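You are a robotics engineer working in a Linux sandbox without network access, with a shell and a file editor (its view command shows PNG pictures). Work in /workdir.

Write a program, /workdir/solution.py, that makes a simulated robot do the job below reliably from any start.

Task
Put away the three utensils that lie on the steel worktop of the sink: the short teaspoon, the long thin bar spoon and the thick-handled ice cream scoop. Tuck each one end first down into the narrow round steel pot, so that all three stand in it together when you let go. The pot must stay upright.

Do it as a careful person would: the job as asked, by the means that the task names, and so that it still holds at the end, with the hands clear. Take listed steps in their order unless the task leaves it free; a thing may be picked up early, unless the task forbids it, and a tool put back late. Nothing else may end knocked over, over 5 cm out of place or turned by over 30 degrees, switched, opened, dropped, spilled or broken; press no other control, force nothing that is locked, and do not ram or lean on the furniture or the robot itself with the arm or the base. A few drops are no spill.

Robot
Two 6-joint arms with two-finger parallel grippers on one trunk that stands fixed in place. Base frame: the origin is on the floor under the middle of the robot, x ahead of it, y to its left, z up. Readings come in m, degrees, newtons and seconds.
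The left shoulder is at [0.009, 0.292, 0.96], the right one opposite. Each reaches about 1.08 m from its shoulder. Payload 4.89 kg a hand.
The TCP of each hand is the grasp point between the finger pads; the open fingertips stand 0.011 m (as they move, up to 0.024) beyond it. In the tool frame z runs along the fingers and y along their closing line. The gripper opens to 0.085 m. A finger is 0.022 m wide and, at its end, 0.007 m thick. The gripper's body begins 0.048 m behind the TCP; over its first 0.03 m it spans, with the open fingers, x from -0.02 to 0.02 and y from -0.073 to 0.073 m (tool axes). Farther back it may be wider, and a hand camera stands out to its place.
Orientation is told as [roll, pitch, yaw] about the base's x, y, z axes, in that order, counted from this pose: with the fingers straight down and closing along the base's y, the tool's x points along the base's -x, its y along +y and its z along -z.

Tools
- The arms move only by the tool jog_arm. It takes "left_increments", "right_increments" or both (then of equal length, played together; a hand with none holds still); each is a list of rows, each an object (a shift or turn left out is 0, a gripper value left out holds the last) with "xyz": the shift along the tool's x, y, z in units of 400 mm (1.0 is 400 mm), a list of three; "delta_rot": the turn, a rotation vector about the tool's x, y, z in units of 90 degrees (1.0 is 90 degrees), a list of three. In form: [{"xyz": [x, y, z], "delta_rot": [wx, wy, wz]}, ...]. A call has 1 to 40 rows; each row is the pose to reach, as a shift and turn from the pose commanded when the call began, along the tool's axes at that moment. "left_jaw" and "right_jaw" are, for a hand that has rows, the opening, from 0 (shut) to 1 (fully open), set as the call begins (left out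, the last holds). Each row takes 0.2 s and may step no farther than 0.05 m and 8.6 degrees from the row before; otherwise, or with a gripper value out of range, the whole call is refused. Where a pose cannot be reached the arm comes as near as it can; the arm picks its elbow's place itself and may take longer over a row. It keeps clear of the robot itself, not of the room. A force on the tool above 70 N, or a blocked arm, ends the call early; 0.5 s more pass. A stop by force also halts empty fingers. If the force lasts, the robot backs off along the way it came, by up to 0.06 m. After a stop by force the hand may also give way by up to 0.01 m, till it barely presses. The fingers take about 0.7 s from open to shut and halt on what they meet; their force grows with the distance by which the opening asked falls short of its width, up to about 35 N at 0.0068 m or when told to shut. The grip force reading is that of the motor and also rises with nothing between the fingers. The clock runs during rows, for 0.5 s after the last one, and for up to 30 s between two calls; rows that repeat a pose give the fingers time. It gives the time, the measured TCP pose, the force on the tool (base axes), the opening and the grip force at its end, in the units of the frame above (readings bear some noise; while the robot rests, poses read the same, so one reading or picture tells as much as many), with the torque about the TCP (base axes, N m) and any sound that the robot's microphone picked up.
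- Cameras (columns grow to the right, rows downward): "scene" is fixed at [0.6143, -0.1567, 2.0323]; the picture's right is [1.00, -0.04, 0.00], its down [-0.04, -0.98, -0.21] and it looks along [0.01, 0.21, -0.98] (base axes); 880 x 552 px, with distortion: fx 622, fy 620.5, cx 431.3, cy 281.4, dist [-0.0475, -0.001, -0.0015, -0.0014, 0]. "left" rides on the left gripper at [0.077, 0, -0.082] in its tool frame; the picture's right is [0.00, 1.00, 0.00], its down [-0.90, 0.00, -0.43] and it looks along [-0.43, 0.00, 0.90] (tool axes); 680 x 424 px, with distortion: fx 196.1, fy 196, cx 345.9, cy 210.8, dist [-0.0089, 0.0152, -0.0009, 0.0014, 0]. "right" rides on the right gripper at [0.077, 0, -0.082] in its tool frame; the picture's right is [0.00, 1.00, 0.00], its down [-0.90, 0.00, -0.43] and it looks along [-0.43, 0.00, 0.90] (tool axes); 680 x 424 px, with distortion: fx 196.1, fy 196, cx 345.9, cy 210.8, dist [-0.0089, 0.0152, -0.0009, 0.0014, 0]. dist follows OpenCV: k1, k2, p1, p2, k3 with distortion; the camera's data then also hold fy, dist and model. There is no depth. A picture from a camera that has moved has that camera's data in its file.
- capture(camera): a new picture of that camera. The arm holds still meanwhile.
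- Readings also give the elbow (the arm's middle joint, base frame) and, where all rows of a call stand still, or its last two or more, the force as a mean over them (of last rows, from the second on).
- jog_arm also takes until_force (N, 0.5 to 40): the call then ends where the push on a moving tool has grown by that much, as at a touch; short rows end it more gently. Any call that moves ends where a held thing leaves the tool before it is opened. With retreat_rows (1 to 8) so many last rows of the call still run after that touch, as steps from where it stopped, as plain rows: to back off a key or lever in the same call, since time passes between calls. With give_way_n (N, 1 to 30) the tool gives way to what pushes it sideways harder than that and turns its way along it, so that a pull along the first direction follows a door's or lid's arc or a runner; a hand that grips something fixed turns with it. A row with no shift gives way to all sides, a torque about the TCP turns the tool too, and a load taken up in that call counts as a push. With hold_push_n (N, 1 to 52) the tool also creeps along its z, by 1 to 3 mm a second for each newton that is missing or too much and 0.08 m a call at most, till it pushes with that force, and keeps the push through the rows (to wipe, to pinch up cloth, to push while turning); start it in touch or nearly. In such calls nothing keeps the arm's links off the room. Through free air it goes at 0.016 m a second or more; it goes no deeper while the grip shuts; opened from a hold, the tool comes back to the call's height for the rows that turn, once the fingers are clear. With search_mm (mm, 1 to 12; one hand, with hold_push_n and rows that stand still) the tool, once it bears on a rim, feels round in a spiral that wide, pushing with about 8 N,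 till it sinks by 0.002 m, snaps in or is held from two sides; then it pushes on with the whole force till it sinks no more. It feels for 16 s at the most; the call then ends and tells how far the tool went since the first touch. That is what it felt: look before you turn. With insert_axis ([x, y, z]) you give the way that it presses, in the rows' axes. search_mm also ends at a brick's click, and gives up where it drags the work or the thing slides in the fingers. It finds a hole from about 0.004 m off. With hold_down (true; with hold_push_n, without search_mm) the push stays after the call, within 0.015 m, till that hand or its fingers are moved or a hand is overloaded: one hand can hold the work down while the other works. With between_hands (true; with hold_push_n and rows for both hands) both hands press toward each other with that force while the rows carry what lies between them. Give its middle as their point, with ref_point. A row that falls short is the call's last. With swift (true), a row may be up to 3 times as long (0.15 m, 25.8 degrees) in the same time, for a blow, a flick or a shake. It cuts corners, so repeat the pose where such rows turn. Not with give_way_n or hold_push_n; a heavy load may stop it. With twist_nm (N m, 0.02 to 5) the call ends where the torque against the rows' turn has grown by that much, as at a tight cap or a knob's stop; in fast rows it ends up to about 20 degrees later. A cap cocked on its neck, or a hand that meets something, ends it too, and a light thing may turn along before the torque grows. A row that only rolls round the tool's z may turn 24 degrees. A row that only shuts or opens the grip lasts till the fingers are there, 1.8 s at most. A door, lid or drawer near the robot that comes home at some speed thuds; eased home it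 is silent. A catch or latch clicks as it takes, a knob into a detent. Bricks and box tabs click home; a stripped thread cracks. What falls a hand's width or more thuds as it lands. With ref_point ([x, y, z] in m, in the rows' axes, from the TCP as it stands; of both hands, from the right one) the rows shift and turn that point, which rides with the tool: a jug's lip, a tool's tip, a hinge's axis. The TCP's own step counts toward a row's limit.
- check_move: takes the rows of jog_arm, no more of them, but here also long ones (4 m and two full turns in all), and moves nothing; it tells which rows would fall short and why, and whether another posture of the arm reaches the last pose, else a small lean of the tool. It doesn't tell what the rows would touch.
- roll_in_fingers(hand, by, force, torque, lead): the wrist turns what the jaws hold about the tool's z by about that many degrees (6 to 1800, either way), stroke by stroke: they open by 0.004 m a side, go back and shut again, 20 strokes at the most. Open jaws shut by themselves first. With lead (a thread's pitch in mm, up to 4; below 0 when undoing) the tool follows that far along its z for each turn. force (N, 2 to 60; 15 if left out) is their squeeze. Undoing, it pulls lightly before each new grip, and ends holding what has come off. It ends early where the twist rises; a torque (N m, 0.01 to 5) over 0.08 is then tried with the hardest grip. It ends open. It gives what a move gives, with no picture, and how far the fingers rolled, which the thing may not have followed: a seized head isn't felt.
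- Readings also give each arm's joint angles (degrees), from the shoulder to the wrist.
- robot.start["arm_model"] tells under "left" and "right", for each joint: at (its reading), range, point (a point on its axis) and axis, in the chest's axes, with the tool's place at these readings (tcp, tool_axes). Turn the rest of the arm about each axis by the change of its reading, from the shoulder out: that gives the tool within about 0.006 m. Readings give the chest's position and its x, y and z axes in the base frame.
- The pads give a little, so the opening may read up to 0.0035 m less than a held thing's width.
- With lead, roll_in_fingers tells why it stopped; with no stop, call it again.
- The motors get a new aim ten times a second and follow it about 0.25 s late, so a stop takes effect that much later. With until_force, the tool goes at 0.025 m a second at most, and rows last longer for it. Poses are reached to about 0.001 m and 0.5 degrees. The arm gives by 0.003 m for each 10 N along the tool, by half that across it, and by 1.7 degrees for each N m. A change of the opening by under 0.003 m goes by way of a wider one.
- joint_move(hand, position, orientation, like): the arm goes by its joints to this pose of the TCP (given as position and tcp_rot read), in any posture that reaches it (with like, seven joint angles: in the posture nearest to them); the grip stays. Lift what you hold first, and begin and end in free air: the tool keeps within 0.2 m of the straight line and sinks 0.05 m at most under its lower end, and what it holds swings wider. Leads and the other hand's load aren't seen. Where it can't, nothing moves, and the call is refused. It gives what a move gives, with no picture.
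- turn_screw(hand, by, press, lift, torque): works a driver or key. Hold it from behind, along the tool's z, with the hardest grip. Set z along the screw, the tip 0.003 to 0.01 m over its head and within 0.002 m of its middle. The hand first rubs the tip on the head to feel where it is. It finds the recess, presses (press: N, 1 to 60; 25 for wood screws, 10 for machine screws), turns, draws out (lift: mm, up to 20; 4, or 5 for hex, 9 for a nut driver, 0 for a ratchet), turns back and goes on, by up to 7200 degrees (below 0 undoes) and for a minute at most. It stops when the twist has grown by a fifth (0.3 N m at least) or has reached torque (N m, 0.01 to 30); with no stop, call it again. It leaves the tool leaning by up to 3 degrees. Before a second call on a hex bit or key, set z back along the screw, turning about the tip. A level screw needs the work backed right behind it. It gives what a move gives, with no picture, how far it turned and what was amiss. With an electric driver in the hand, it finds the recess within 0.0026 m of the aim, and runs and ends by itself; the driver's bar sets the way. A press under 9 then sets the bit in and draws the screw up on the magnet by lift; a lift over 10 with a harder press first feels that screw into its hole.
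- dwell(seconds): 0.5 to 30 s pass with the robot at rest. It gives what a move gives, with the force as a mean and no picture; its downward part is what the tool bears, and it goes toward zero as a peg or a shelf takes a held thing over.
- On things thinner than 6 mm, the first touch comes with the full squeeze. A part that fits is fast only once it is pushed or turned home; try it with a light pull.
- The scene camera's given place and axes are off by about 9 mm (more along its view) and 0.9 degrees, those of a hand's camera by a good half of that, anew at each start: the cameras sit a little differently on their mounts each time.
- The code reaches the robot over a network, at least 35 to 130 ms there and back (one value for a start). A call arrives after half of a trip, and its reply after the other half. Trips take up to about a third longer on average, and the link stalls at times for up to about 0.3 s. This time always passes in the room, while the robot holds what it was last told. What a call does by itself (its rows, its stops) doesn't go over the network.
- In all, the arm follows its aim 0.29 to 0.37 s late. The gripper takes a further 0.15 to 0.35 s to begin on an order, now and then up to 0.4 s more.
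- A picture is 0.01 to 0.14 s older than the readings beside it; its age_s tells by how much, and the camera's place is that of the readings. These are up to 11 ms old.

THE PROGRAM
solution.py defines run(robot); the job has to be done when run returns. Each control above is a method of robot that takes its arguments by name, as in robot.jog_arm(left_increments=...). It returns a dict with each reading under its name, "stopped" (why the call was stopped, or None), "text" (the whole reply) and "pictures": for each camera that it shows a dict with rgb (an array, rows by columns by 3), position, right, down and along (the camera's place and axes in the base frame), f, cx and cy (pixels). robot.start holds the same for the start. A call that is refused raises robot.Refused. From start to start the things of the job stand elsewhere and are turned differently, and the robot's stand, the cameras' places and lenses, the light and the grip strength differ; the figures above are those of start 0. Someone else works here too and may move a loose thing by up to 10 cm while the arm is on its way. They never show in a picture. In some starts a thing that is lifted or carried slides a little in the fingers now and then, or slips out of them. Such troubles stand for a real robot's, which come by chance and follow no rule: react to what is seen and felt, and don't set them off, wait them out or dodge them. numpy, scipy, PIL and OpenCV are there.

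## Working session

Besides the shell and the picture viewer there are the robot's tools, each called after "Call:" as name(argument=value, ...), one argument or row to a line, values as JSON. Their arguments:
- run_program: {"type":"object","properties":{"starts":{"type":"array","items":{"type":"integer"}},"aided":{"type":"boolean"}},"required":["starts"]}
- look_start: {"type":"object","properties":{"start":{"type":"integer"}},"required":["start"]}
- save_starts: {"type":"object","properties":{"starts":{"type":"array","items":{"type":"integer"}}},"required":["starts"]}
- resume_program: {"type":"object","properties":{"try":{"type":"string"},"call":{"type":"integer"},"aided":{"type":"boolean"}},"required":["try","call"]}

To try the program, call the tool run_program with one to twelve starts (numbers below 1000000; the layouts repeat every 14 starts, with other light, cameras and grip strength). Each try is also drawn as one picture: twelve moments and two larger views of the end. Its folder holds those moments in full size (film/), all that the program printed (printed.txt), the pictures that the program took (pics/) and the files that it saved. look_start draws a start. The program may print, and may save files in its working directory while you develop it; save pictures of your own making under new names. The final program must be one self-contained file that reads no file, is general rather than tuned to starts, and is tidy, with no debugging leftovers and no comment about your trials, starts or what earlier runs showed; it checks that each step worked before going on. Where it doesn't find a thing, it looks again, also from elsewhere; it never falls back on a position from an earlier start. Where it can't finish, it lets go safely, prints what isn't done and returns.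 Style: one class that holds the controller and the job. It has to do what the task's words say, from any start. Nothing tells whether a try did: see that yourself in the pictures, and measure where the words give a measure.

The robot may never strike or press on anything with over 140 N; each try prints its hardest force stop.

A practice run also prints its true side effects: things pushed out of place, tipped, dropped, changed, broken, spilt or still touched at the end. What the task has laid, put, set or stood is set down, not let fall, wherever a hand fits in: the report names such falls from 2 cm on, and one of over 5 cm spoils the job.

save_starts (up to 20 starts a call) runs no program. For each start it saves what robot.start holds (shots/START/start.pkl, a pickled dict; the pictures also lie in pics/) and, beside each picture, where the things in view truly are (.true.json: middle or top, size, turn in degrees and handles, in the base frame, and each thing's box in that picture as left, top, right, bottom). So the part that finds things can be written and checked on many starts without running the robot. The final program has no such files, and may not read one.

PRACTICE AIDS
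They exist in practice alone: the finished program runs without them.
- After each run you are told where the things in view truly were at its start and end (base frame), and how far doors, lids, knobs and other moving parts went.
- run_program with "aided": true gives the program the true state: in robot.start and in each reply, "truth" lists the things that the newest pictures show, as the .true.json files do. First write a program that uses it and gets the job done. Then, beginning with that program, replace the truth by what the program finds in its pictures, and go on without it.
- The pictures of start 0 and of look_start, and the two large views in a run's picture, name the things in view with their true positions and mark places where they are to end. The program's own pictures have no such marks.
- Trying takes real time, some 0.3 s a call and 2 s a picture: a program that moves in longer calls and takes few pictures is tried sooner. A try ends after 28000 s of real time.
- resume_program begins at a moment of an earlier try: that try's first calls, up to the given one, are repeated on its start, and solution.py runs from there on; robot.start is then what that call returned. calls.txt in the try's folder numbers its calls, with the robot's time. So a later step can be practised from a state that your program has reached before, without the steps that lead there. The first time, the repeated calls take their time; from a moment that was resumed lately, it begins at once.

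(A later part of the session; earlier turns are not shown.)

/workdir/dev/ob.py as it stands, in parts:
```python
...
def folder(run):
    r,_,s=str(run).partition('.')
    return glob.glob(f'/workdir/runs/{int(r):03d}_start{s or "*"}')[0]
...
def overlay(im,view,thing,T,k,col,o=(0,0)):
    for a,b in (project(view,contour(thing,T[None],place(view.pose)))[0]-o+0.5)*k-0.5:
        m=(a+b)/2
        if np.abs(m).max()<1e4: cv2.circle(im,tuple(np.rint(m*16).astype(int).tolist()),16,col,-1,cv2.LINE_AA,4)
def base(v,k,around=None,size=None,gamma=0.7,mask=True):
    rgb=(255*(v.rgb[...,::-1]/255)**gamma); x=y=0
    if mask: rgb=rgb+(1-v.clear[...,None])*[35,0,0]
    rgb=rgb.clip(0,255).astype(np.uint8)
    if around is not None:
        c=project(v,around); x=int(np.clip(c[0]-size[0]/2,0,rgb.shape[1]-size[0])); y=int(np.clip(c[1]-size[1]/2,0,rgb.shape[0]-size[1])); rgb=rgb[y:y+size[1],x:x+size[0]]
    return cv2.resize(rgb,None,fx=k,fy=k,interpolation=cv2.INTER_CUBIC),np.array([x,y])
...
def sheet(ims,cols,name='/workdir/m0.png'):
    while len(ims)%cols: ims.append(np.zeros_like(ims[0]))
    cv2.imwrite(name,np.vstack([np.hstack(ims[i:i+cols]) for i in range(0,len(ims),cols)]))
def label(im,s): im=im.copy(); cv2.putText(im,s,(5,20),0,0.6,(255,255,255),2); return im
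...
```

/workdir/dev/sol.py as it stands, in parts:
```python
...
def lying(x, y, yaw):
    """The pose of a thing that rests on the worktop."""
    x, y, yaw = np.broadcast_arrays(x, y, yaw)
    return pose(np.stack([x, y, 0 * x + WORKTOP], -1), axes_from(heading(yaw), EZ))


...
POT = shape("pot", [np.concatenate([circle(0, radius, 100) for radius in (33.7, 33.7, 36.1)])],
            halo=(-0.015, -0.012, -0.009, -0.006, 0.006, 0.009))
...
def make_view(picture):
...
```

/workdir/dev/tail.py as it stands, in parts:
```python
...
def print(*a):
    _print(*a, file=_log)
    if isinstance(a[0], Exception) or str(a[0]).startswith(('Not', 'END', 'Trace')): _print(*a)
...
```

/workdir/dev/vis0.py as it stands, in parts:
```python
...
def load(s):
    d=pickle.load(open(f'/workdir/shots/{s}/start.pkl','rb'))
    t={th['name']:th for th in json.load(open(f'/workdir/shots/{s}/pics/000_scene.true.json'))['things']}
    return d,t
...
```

Call:
run_program(
  starts=[1066,1067,1068,1069,1070,1071,1072,1073,1074,1075,1076,1077],
  aided=false,
)

```text
start 1066: the program ran to its end; ended at 356 s after 102 calls; force stops 0; side effects: none; picture: runs/031_start1066/film.png
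truly, at the start (base frame, m): ice cream scoop middle [0.819, -0.25, 0.923], turned -110.0 degrees; steel spoon pot middle [0.841, 0.101, 0.96], turned 139.0 degrees; teaspoon middle [0.771, 0.261, 0.917], turned 67.0 degrees; bar spoon middle [0.68, -0.004, 0.914], turned -67.0 degrees
truly, at the end (base frame, m): ice cream scoop middle [0.861, 0.102, 0.999], turned 0.0 degrees; steel spoon pot middle [0.841, 0.102, 0.96], turned 138.0 degrees; teaspoon middle [0.843, 0.084, 0.979], turned 0.0 degrees; bar spoon middle [0.881, 0.122, 1.044], turned 1.0 degrees
truly, parts that move: spray bottle trigger turns from 0 (shut) to 20 (open) degrees: -0 at the start, -0 to -0 on the way, -0 at the end; top sink unit drawer slides from 0 (shut) to 475 (open) mm: 0 at the start, 0 to 0 on the way, 0 at the end; second sink unit drawer slides from 0 (shut) to 475 (open) mm: 0 at the start, 0 to 0 on the way, 0 at the end

start 1067: the program ran to its end; ended at 376 s after 110 calls; force stops 0; side effects: none; picture: runs/031_start1067/film.png
truly, at the start (base frame, m): ice cream scoop middle [0.771, -0.209, 0.923], turned 118.0 degrees; steel spoon pot middle [0.684, 0.081, 0.96], turned 58.0 degrees; teaspoon middle [0.958, 0.178, 0.917], turned 22.0 degrees; bar spoon middle [0.634, -0.153, 0.914], turned 98.0 degrees
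truly, at the end (base frame, m): ice cream scoop middle [0.704, 0.084, 0.998], turned 0.0 degrees; steel spoon pot middle [0.684, 0.081, 0.96], turned 58.0 degrees; teaspoon middle [0.686, 0.102, 0.98], turned 5.0 degrees; bar spoon middle [0.724, 0.06, 1.042], turned -5.0 degrees
truly, parts that move: top sink unit drawer slides from 0 (shut) to 475 (open) mm: 0 at the start, 0 to 0 on the way, 0 at the end; second sink unit drawer slides from 0 (shut) to 475 (open) mm: 0 at the start, 0 to 0 on the way, 0 at the end; spray bottle trigger turns from 0 (shut) to 20 (open) degrees: -0 at the start, -0 to -0 on the way, -0 at the end; tap lever turns from 0 (shut) to 40 (open) degrees: 0 at the start, 0 to 0 on the way, 0 at the end; tap spout turns from 0 (shut) to 60 (open) degrees: 0 at the start, 0 to 0 on the way, 0 at the end

start 1068: the program ran to its end; ended at 370 s after 105 calls; force stops 0; side effects: none; picture: runs/031_start1068/film.png
truly, at the start (base frame, m): ice cream scoop middle [0.728, -0.235, 0.923], turned -45.0 degrees; steel spoon pot middle [0.897, -0.011, 0.96], turned -174.0 degrees; teaspoon middle [0.85, 0.172, 0.917], turned 107.0 degrees; bar spoon middle [0.717, 0.244, 0.914], turned 65.0 degrees
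truly, at the end (base frame, m): ice cream scoop middle [0.902, 0.012, 0.999], turned 72.0 degrees; steel spoon pot middle [0.896, -0.007, 0.96], turned -171.0 degrees; teaspoon middle [0.888, -0.029, 0.994], turned -47.0 degrees; bar spoon middle [0.894, 0.035, 1.044], turned 68.0 degrees
truly, parts that move: spray bottle trigger turns from 0 (shut) to 20 (open) degrees: -0 at the start, -0 to -0 on the way, -0 at the end; top sink unit drawer slides from 0 (shut) to 475 (open) mm: 0 at the start, 0 to 0 on the way, 0 at the end; second sink unit drawer slides from 0 (shut) to 475 (open) mm: 0 at the start, 0 to 0 on the way, 0 at the end; tap spout turns from 0 (shut) to 60 (open) degrees: 0 at the start, 0 to 0 on the way, 0 at the end; tap lever turns from 0 (shut) to 40 (open) degrees: 0 at the start, 0 to 0 on the way, 0 at the end

start 1069: the program ran to its end; ended at 331 s after 94 calls; force stops 0; side effects: none; picture: runs/031_start1069/film.png
truly, at the start (base frame, m): ice cream scoop middle [0.731, -0.155, 0.923], turned -91.0 degrees; steel spoon pot middle [0.792, 0.165, 0.96], turned 55.0 degrees; teaspoon middle [0.669, 0.309, 0.917], turned -23.0 degrees; bar spoon middle [0.657, 0.039, 0.914], turned 86.0 degrees
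truly, at the end (base frame, m): ice cream scoop middle [0.812, 0.163, 0.998], turned 0.0 degrees; steel spoon pot middle [0.792, 0.165, 0.96], turned 55.0 degrees; teaspoon middle [0.796, 0.145, 0.98], turned -8.0 degrees; bar spoon middle [0.83, 0.188, 1.044], turned 5.0 degrees
truly, parts that move: top sink unit drawer slides from 0 (shut) to 475 (open) mm: 0 at the start, 0 to 0 on the way, 0 at the end; second sink unit drawer slides from 0 (shut) to 475 (open) mm: 0 at the start, 0 to 0 on the way, 0 at the end; spray bottle trigger turns from 0 (shut) to 20 (open) degrees: -0 at the start, -0 to -0 on the way, -0 at the end

start 1070: the program ran to its end; ended at 381 s after 110 calls; force stops 0; side effects: none; picture: runs/031_start1070/film.png
truly, at the start (base frame, m): ice cream scoop middle [0.749, 0.113, 0.923], turned -71.0 degrees; steel spoon pot middle [0.873, 0.16, 0.96], turned -165.0 degrees; teaspoon middle [0.701, 0.362, 0.917], turned 140.0 degrees; bar spoon middle [0.832, 0.241, 0.914], turned 179.0 degrees
truly, at the end (base frame, m): ice cream scoop middle [0.894, 0.153, 0.999], turned 0.0 degrees; steel spoon pot middle [0.874, 0.158, 0.96], turned -163.0 degrees; teaspoon middle [0.875, 0.176, 0.984], turned 23.0 degrees; bar spoon middle [0.914, 0.168, 1.044], turned -8.0 degrees
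truly, parts that move: top sink unit drawer slides from 0 (shut) to 475 (open) mm: 0 at the start, 0 to 0 on the way, 0 at the end; second sink unit drawer slides from 0 (shut) to 475 (open) mm: 0 at the start, 0 to 0 on the way, 0 at the end; spray bottle trigger turns from 0 (shut) to 20 (open) degrees: -0 at the start, -0 to -0 on the way, -0 at the end
the ice cream scoop slipped out

start 1071: the program ran to its end; ended at 381 s after 113 calls; force stops 0; side effects: none; picture: runs/031_start1071/film.png
truly, at the start (base frame, m): ice cream scoop middle [0.683, -0.052, 0.923], turned 122.0 degrees; steel spoon pot middle [0.95, 0.299, 0.96], turned -138.0 degrees; teaspoon middle [0.747, 0.419, 0.917], turned 39.0 degrees; bar spoon middle [0.682, 0.195, 0.914], turned 64.0 degrees
truly, at the end (base frame, m): ice cream scoop middle [0.97, 0.297, 0.998], turned -10.0 degrees; steel spoon pot middle [0.95, 0.3, 0.96], turned -138.0 degrees; teaspoon middle [0.955, 0.318, 0.979], turned -7.0 degrees; bar spoon middle [0.987, 0.275, 1.044], turned -9.0 degrees
truly, parts that move: top sink unit drawer slides from 0 (shut) to 475 (open) mm: 0 at the start, 0 to 0 on the way, 0 at the end; second sink unit drawer slides from 0 (shut) to 475 (open) mm: 0 at the start, 0 to 0 on the way, 0 at the end; spray bottle trigger turns from 0 (shut) to 20 (open) degrees: -0 at the start, -0 to -0 on the way, -0 at the end; tap lever turns from 0 (shut) to 40 (open) degrees: 0 at the start, 0 to 0 on the way, 0 at the end; tap spout turns from 0 (shut) to 60 (open) degrees: 0 at the start, 0 to 0 on the way, 0 at the end
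the teaspoon lies otherwise than planned for

start 1072: the program ran to its end; ended at 504 s after 141 calls; force stops 0; side effects: none; picture: runs/031_start1072/film.png
truly, at the start (base frame, m): ice cream scoop middle [0.879, -0.032, 0.923], turned -73.0 degrees; steel spoon pot middle [0.764, 0.268, 0.96], turned -144.0 degrees; teaspoon middle [0.916, 0.379, 0.918], turned -124.0 degrees; bar spoon middle [0.668, 0.123, 0.914], turned -87.0 degrees
truly, at the end (base frame, m): ice cream scoop middle [0.818, 0.208, 0.998], turned 0.0 degrees; steel spoon pot middle [0.797, 0.204, 0.96], turned -147.0 degrees; teaspoon middle [0.805, 0.227, 0.995], turned 2.0 degrees; bar spoon middle [0.835, 0.201, 1.045], turned 19.0 degrees
truly, parts that move: spray bottle trigger turns from 0 (shut) to 20 (open) degrees: -0 at the start, -0 to -0 on the way, -0 at the end; tap lever turns from 0 (shut) to 40 (open) degrees: 0 at the start, 0 to 0 on the way, 0 at the end; tap spout turns from 0 (shut) to 60 (open) degrees: 0 at the start, 0 to 0 on the way, 0 at the end; top sink unit drawer slides from 0 (shut) to 475 (open) mm: 0 at the start, 0 to 0 on the way, 0 at the end; second sink unit drawer slides from 0 (shut) to 475 (open) mm: 0 at the start, 0 to 0 on the way, 0 at the end
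the ice cream scoop was not seen in line with the pot
the bar spoon slipped out
Not confirmed: the teaspoon was let go in the pot, but could not be seen there.

start 1073: the program ran to its end; ended at 349 s after 98 calls; force stops 0; side effects: none; picture: runs/031_start1073/film.png
truly, at the start (base frame, m): ice cream scoop middle [0.848, -0.02, 0.923], turned 111.0 degrees; steel spoon pot middle [0.816, 0.158, 0.96], turned -79.0 degrees; teaspoon middle [0.687, 0.334, 0.917], turned -14.0 degrees; bar spoon middle [0.71, -0.05, 0.914], turned -95.0 degrees
truly, at the end (base frame, m): ice cream scoop middle [0.836, 0.157, 0.998], turned -1.0 degrees; steel spoon pot middle [0.816, 0.158, 0.96], turned -79.0 degrees; teaspoon middle [0.819, 0.137, 0.988], turned -3.0 degrees; bar spoon middle [0.855, 0.176, 1.045], turned -1.0 degrees
truly, parts that move: spray bottle trigger turns from 0 (shut) to 20 (open) degrees: -0 at the start, -0 to -0 on the way, -0 at the end; top sink unit drawer slides from 0 (shut) to 475 (open) mm: 0 at the start, 0 to 0 on the way, 0 at the end; second sink unit drawer slides from 0 (shut) to 475 (open) mm: 0 at the start, 0 to 0 on the way, 0 at the end; third sink unit drawer slides from 0 (shut) to 475 (open) mm: 0 at the start, 0 to 0 on the way, 0 at the end; tap spout turns from 0 (shut) to 60 (open) degrees: 0 at the start, 0 to 0 on the way, 0 at the end; tap lever turns from 0 (shut) to 40 (open) degrees: 0 at the start, 0 to 0 on the way, 0 at the end

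start 1074: the program ran to its end; ended at 449 s after 114 calls; force stops 0; side effects: none; picture: runs/031_start1074/film.png
truly, at the start (base frame, m): ice cream scoop middle [0.959, -0.034, 0.923], turned 6.0 degrees; steel spoon pot middle [0.906, 0.069, 0.96], turned 3.0 degrees; teaspoon middle [0.817, 0.196, 0.917], turned -81.0 degrees; bar spoon middle [0.724, 0.0, 0.914], turned -87.0 degrees
truly, at the end (base frame, m): ice cream scoop middle [0.926, 0.073, 0.998], turned 9.0 degrees; steel spoon pot middle [0.906, 0.069, 0.96], turned 3.0 degrees; teaspoon middle [0.911, 0.053, 0.979], turned 12.0 degrees; bar spoon middle [0.942, 0.096, 1.044], turned 10.0 degrees
truly, parts that move: top sink unit drawer slides from 0 (shut) to 475 (open) mm: 0 at the start, 0 to 0 on the way, 0 at the end; second sink unit drawer slides from 0 (shut) to 475 (open) mm: 0 at the start, 0 to 0 on the way, 0 at the end; spray bottle trigger turns from 0 (shut) to 20 (open) degrees: -0 at the start, -0 to -0 on the way, -0 at the end
the ice cream scoop lies otherwise than planned for
the ice cream scoop lies otherwise than planned for

start 1075: the program ran to its end; ended at 466 s after 146 calls; force stops 0; side effects: none; picture: runs/031_start1075/film.png
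truly, at the start (base frame, m): ice cream scoop middle [0.808, -0.11, 0.923], turned -109.0 degrees; steel spoon pot middle [0.921, 0.066, 0.96], turned 23.0 degrees; teaspoon middle [0.936, 0.199, 0.917], turned -119.0 degrees; bar spoon middle [0.658, 0.028, 0.914], turned 94.0 degrees
truly, at the end (base frame, m): ice cream scoop middle [0.939, 0.077, 0.999], turned 10.0 degrees; steel spoon pot middle [0.92, 0.072, 0.96], turned 23.0 degrees; teaspoon middle [0.921, 0.092, 0.98], turned -4.0 degrees; bar spoon middle [0.964, 0.061, 1.042], turned 8.0 degrees
truly, parts that move: spray bottle trigger turns from 0 (shut) to 20 (open) degrees: -0 at the start, -0 to -0 on the way, -0 at the end; top sink unit drawer slides from 0 (shut) to 475 (open) mm: 0 at the start, 0 to 0 on the way, 0 at the end; second sink unit drawer slides from 0 (shut) to 475 (open) mm: 0 at the start, 0 to 0 on the way, 0 at the end; tap spout turns from 0 (shut) to 60 (open) degrees: 0 at the start, 0 to 0 on the way, 0 at the end; tap lever turns from 0 (shut) to 40 (open) degrees: 0 at the start, 0 to 0 on the way, 0 at the end
the bar spoon slipped out

start 1076: the program ran to its end; ended at 347 s after 95 calls; force stops 0; side effects: none; picture: runs/031_start1076/film.png
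truly, at the start (base frame, m): ice cream scoop middle [0.792, -0.261, 0.923], turned -121.0 degrees; steel spoon pot middle [0.667, 0.118, 0.96], turned -27.0 degrees; teaspoon middle [0.717, 0.282, 0.917], turned 155.0 degrees; bar spoon middle [0.664, -0.14, 0.914], turned 89.0 degrees
truly, at the end (base frame, m): ice cream scoop middle [0.687, 0.12, 0.998], turned 5.0 degrees; steel spoon pot middle [0.667, 0.118, 0.96], turned -27.0 degrees; teaspoon middle [0.672, 0.136, 0.981], turned 1.0 degrees; bar spoon middle [0.706, 0.101, 1.045], turned 4.0 degrees
truly, parts that move: top sink unit drawer slides from 0 (shut) to 475 (open) mm: 0 at the start, 0 to 0 on the way, 0 at the end; spray bottle trigger turns from 0 (shut) to 20 (open) degrees: -0 at the start, -0 to -0 on the way, -0 at the end; second sink unit drawer slides from 0 (shut) to 475 (open) mm: 0 at the start, 0 to 0 on the way, 0 at the end; tap spout turns from 0 (shut) to 60 (open) degrees: 0 at the start, 0 to 0 on the way, 0 at the end; tap lever turns from 0 (shut) to 40 (open) degrees: 0 at the start, 0 to 0 on the way, 0 at the end

start 1077: the program ran to its end; ended at 372 s after 106 calls; force stops 0; side effects: none; picture: runs/031_start1077/film.png
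truly, at the start (base frame, m): ice cream scoop middle [0.875, 0.022, 0.923], turned -32.0 degrees; steel spoon pot middle [0.995, 0.19, 0.96], turned -114.0 degrees; teaspoon middle [0.661, 0.256, 0.917], turned 63.0 degrees; bar spoon middle [0.697, 0.025, 0.914], turned 78.0 degrees
truly, at the end (base frame, m): ice cream scoop middle [1.015, 0.186, 0.999], turned 1.0 degrees; steel spoon pot middle [0.995, 0.19, 0.96], turned -114.0 degrees; teaspoon middle [1.004, 0.216, 0.99], turned 14.0 degrees; bar spoon middle [1.037, 0.208, 1.041], turned 4.0 degrees
truly, parts that move: top sink unit drawer slides from 0 (shut) to 475 (open) mm: 0 at the start, 0 to 0 on the way, 0 at the end; spray bottle trigger turns from 0 (shut) to 20 (open) degrees: -0 at the start, -0 to -0 on the way, -0 at the end; second sink unit drawer slides from 0 (shut) to 475 (open) mm: 0 at the start, 0 to 0 on the way, 0 at the end; third sink unit drawer slides from 0 (shut) to 475 (open) mm: 0 at the start, 0 to 0 on the way, 0 at the end
```

View /workdir/runs/031_start1072/film.png

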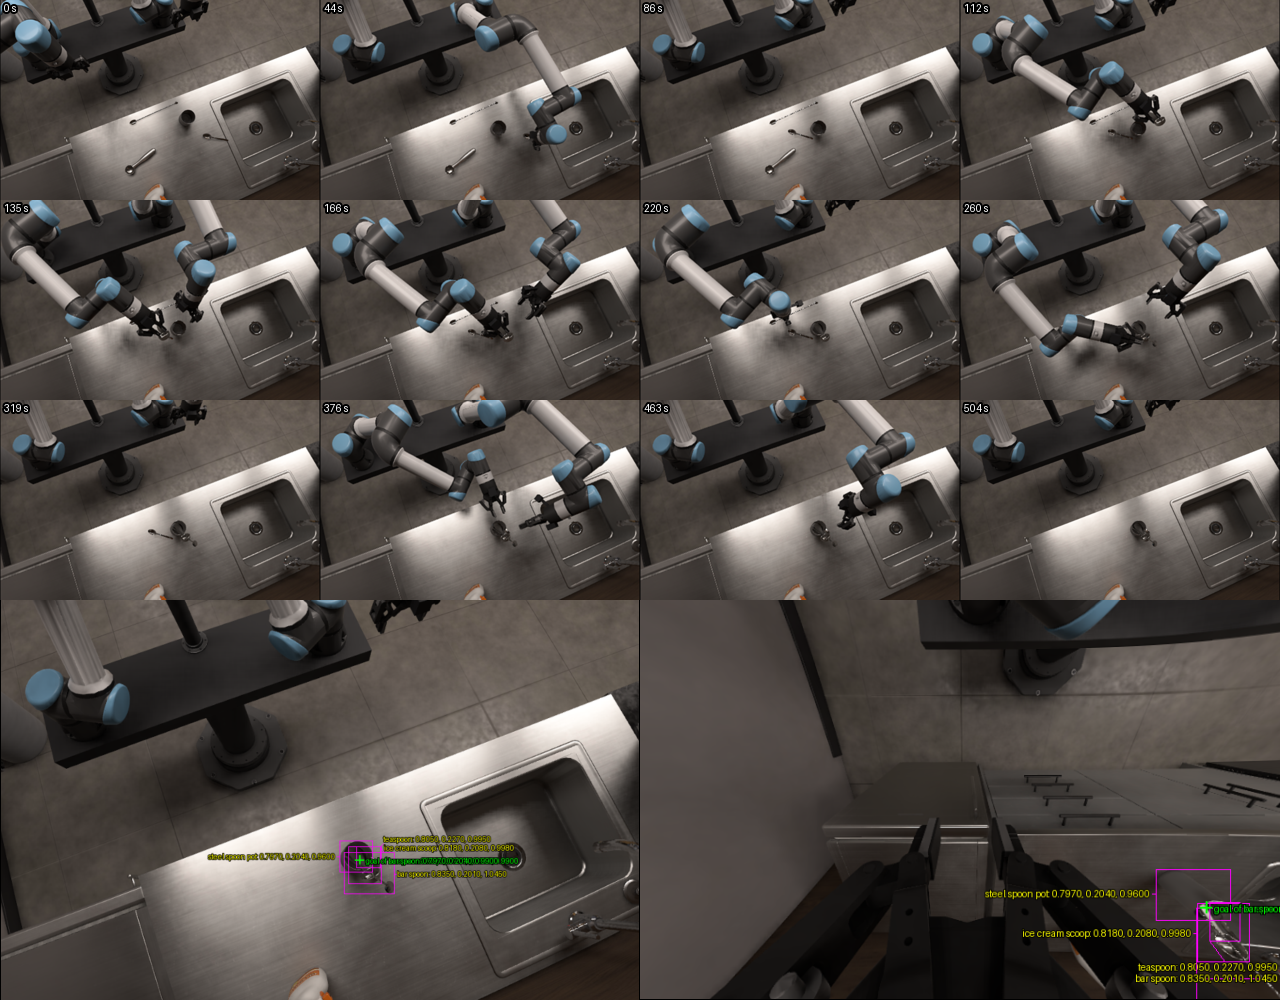

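```bash
cd /workdir/runs/031_start1072; ls pics | grep png | tr '\n' ' '; echo; ls ../031_start1068/pics | grep png | tail -8 | tr '\n' ' '; head -c 600 pics/$(ls pics | grep json | tail -1); grep capture calls.txt | head -14 | tr '\n' ';'
```

```text
000_left.png 000_right.png 000_scene.png 004_left.png 007_left.png 009_left.png 027_right.png 029_right.png 039_left.png 042_left.png 045_left.png 048_left.png 051_left.png 057_left.png 058_right.png 060_left.png 061_right.png 063_left.png 064_right.png 076_right.png 078_right.png 081_right.png 083_right.png 094_left.png 095_right.png 097_left.png 098_right.png 106_left.png 109_left.png 112_left.png 117_right.png 119_right.png 129_left.png 130_right.png 132_left.png 133_right.png 135_left.png 136_right.png 146_left.png 148_left.png 151_left.png 153_left.png 156_left.png 159_left.png 161_scene.png 163_left.png 165_left.png 168_left.png 171_left.png 
108_left.png 110_right.png 111_left.png 121_right.png 123_right.png 126_right.png 128_right.png 132_left.png {"position": [0.6364, -0.0527, 1.0958], "right": [0.5629, -0.8265, -0.0002], "down": [-0.7466, -0.5087, 0.4287], "along": [-0.3545, -0.2412, -0.9034], "f": 196.1, "cx": 345.9, "cy": 210.8, "fy": 196.0, "dist": [-0.0089, 0.0152, -0.0009, 0.0014, 0], "model": "radial", "age_s": 0.032}3 18.6 s capture;5 37.3 s capture;7 39.3 s capture;20 91.5 s capture;22 93.5 s capture;30 117.6 s capture;32 121.3 s capture;34 127.8 s capture;37 134.6 s capture;39 141.5 s capture;43 155.6 s capture;44 155.9 s capture;46 159.6 s capture;47 159.9 s capture;
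```

```bash
cd /workdir/dev; cat > t58.py <<'E'
from ob import *
import json
def crop(run,name,pot,k=3,size=(140,140)):
    f=f'{folder(run)}/pics/{name}'; d=json.load(open(f+'.json')); d['rgb']=cv2.imread(f+'.png')[...,::-1]; v=make_view(d)
    im,o=base(v,k,np.array([*pot,1.01]),size,mask=False); return label(im,f'{run} {name}'),v
ims=[crop('31.1072',n,(0.797,0.204))[0] for n in('146_left','148_left','151_left')]+[crop('31.1068',n,(0.896,-0.007))[0] for n in('121_right','123_right','126_right')]
sheet(ims,3)
ims=[]
for n in('004_left','007_left','009_left'):
    f=f"{folder('31.1072')}/pics/{n}"; d=json.load(open(f+'.json')); d['rgb']=cv2.imread(f+'.png')[...,::-1]; v=make_view(d); im,o=base(v,1,mask=False)
    overlay(im,v,POT,lying(0.764,0.268,0),1,(0,255,0)); overlay(im,v,POT,lying(0.797,0.204,0),1,(0,0,255)); ims.append(label(im,n)); print(n,d['position'])
sheet(ims,2,'/workdir/m1.png')
E
python t58.py
```

```text
004_left [0.6665, 0.2807, 1.1683]
007_left [0.9543, 0.4341, 1.0853]
009_left [0.9554, 0.437, 1.0464]
```

View /workdir/m0.png

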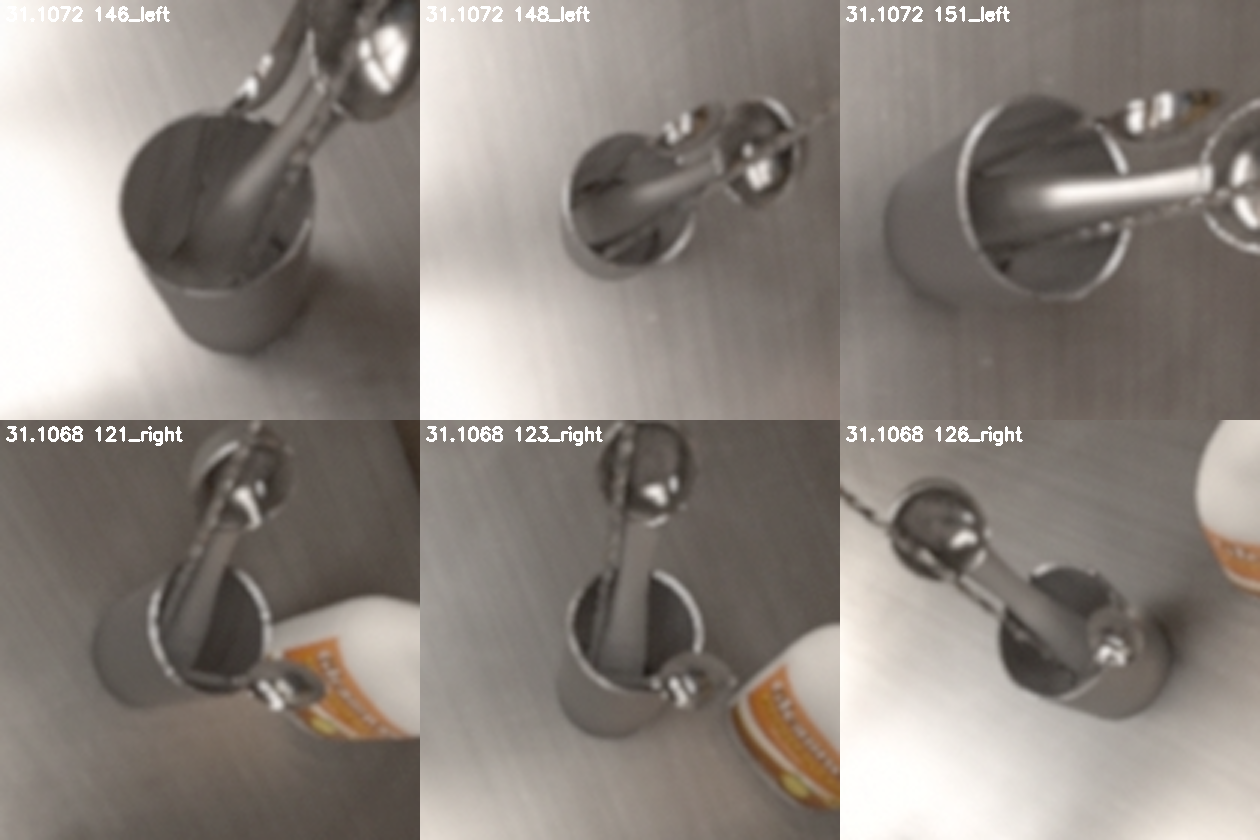

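View /workdir/m1.png

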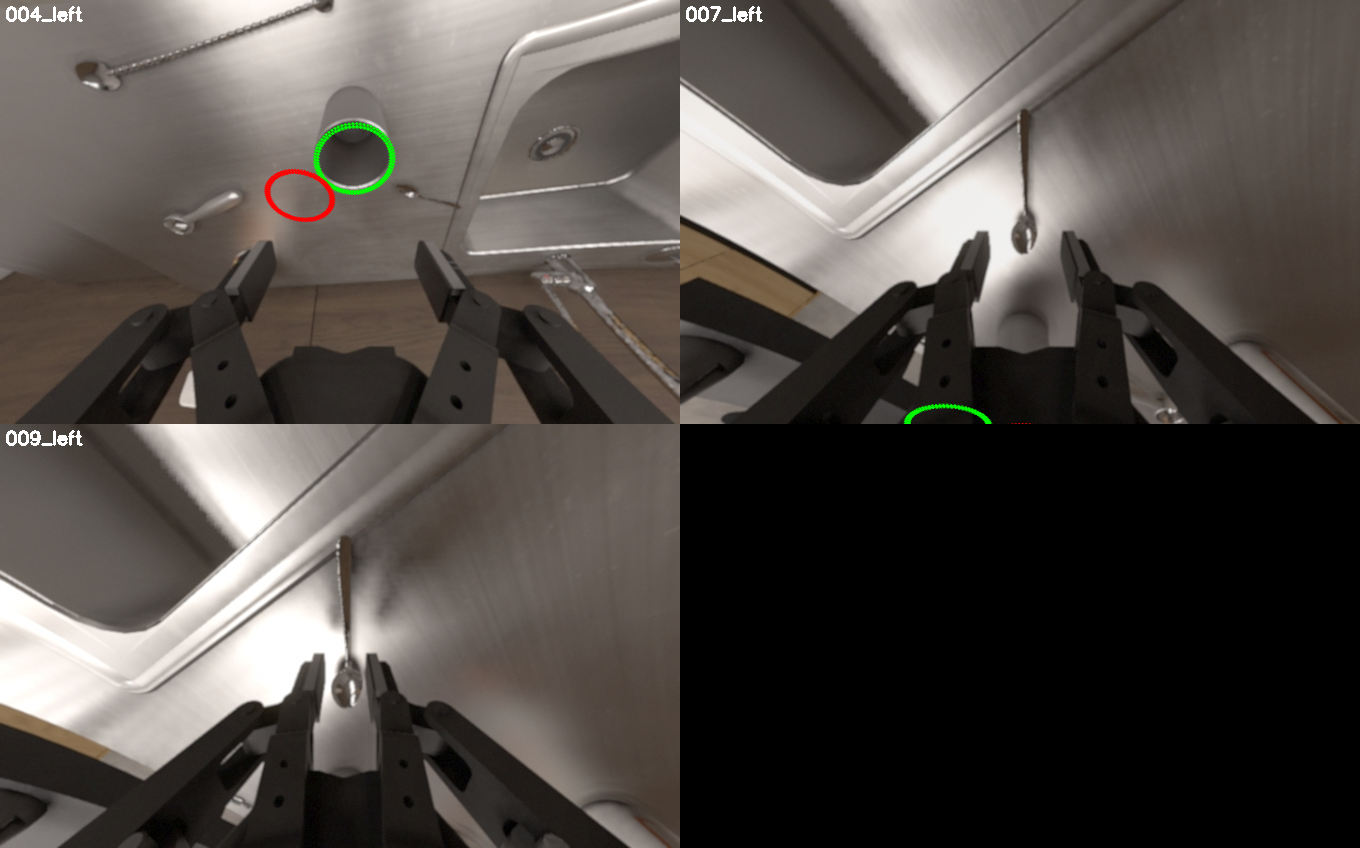

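```bash
cd /workdir && md5sum solution.py && wc -l solution.py && python3 -c "import ast;t=ast.parse(open('solution.py').read());print([ (type(n).__name__, getattr(n,'name','')) for n in t.body if isinstance(n,(ast.ClassDef,ast.FunctionDef))])" && grep -nE "open\(|pickle|truth|imwrite|\.save\(" solution.py; ls -d */ | head -30; cat dev/pr.sh
```

```text
589d0853f6f2e0481b519aff99788cff  solution.py
1580 solution.py
[('FunctionDef', 'unit'), ('FunctionDef', 'dot'), ('FunctionDef', 'heading'), ('FunctionDef', 'azimuth'), ('FunctionDef', 'pose'), ('FunctionDef', 'turned'), ('FunctionDef', 'axes_from'), ('FunctionDef', 'place'), ('FunctionDef', 'carry'), ('FunctionDef', 'flat_distance'), ('FunctionDef', 'lying'), ('FunctionDef', 'laid_flat'), ('FunctionDef', 'grid'), ('FunctionDef', 'strokes'), ('FunctionDef', 'mirrored'), ('FunctionDef', 'flat_part'), ('FunctionDef', 'round_part'), ('FunctionDef', 'circle'), ('FunctionDef', 'widened'), ('FunctionDef', 'shape'), ('FunctionDef', 'utensil'), ('FunctionDef', 'pad_outline'), ('FunctionDef', 'standing'), ('FunctionDef', 'leaning'), ('FunctionDef', 'fall_zone'), ('FunctionDef', 'blurred'), ('FunctionDef', 'edge_field'), ('FunctionDef', 'make_view'), ('FunctionDef', 'project'), ('FunctionDef', 'sample'), ('FunctionDef', 'contour'), ('FunctionDef', 'doubled'), ('FunctionDef', 'behind_wall'), ('FunctionDef', 'probe'), ('FunctionDef', 'match'), ('FunctionDef', 'evidence'), ('FunctionDef', 'joint_merit'), ('FunctionDef', 'climb'), ('FunctionDef', 'refine'), ('FunctionDef', 'fit'), ('FunctionDef', 'fit_in_space'), ('FunctionDef', 'top_view'), ('FunctionDef', 'fit_lying'), ('FunctionDef', 'search'), ('FunctionDef', 'fit_standing'), ('FunctionDef', 'orange_votes'), ('FunctionDef', 'cover'), ('FunctionDef', 'covered_share'), ('FunctionDef',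 'cover_fingers'), ('FunctionDef', 'camera_mount'), ('FunctionDef', 'fit_held'), ('FunctionDef', 'read_arm'), ('FunctionDef', 'joints_for'), ('FunctionDef', 'posture'), ('FunctionDef', 'fingertips'), ('FunctionDef', 'hand_balls'), ('FunctionDef', 'arm_balls'), ('FunctionDef', 'distances'), ('FunctionDef', 'clearance'), ('FunctionDef', 'free_space'), ('FunctionDef', 'lack'), ('FunctionDef', 'joint_travel'), ('FunctionDef', 'lowest_corner'), ('FunctionDef', 'hold_on'), ('FunctionDef', 'holds_for_pot'), ('FunctionDef', 'holds_for_shifting'), ('FunctionDef', 'grasp_cost'), ('FunctionDef', 'way_into_pot'), ('FunctionDef', 'plan_insertion'), ('FunctionDef', 'viewpoints'), ('FunctionDef', 'stride'), ('FunctionDef', 'rows_along'), ('FunctionDef', 'straight'), ('FunctionDef', 'swung'), ('FunctionDef', 'parked'), ('FunctionDef', 'plan_route'), ('ClassDef', 'Job'), ('FunctionDef', 'run')]
dev/
dev_bak1/
dev_bak2/
dev_bak3/
dev_bak4/
dev_bak5/
dev_bak6/
pics/
runs/
shots/
start0/
#!/bin/sh
# compact print: drops the repeated standing reports in obs lines
sed -E '/^  obs/ s/(\| )?[ibt]:s d\[[^]]*\] a[0-9]+ az-?[0-9]+ el[0-9]+ ?//g; /^  obs/ s/(\| )?[ibt]:s az-?[0-9]+ el[0-9]+ ?//g' /workdir/runs/$(printf %03d ${1%.*})_start${1#*.}/log.txt | cut -c1-210
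```

```bash
cd /workdir && for f in $(find . -path '*031*' -name printed.txt | sort); do echo "== $f"; cat "$f"; done
```

```text
== ./runs/031_start1066/printed.txt
== ./runs/031_start1067/printed.txt
== ./runs/031_start1068/printed.txt
== ./runs/031_start1069/printed.txt
== ./runs/031_start1070/printed.txt
the ice cream scoop slipped out
== ./runs/031_start1071/printed.txt
the teaspoon lies otherwise than planned for
== ./runs/031_start1072/printed.txt
the ice cream scoop was not seen in line with the pot
the bar spoon slipped out
Not confirmed: the teaspoon was let go in the pot, but could not be seen there.
== ./runs/031_start1073/printed.txt
== ./runs/031_start1074/printed.txt
the ice cream scoop lies otherwise than planned for
the ice cream scoop lies otherwise than planned for
== ./runs/031_start1075/printed.txt
the bar spoon slipped out
== ./runs/031_start1076/printed.txt
== ./runs/031_start1077/printed.txt
```

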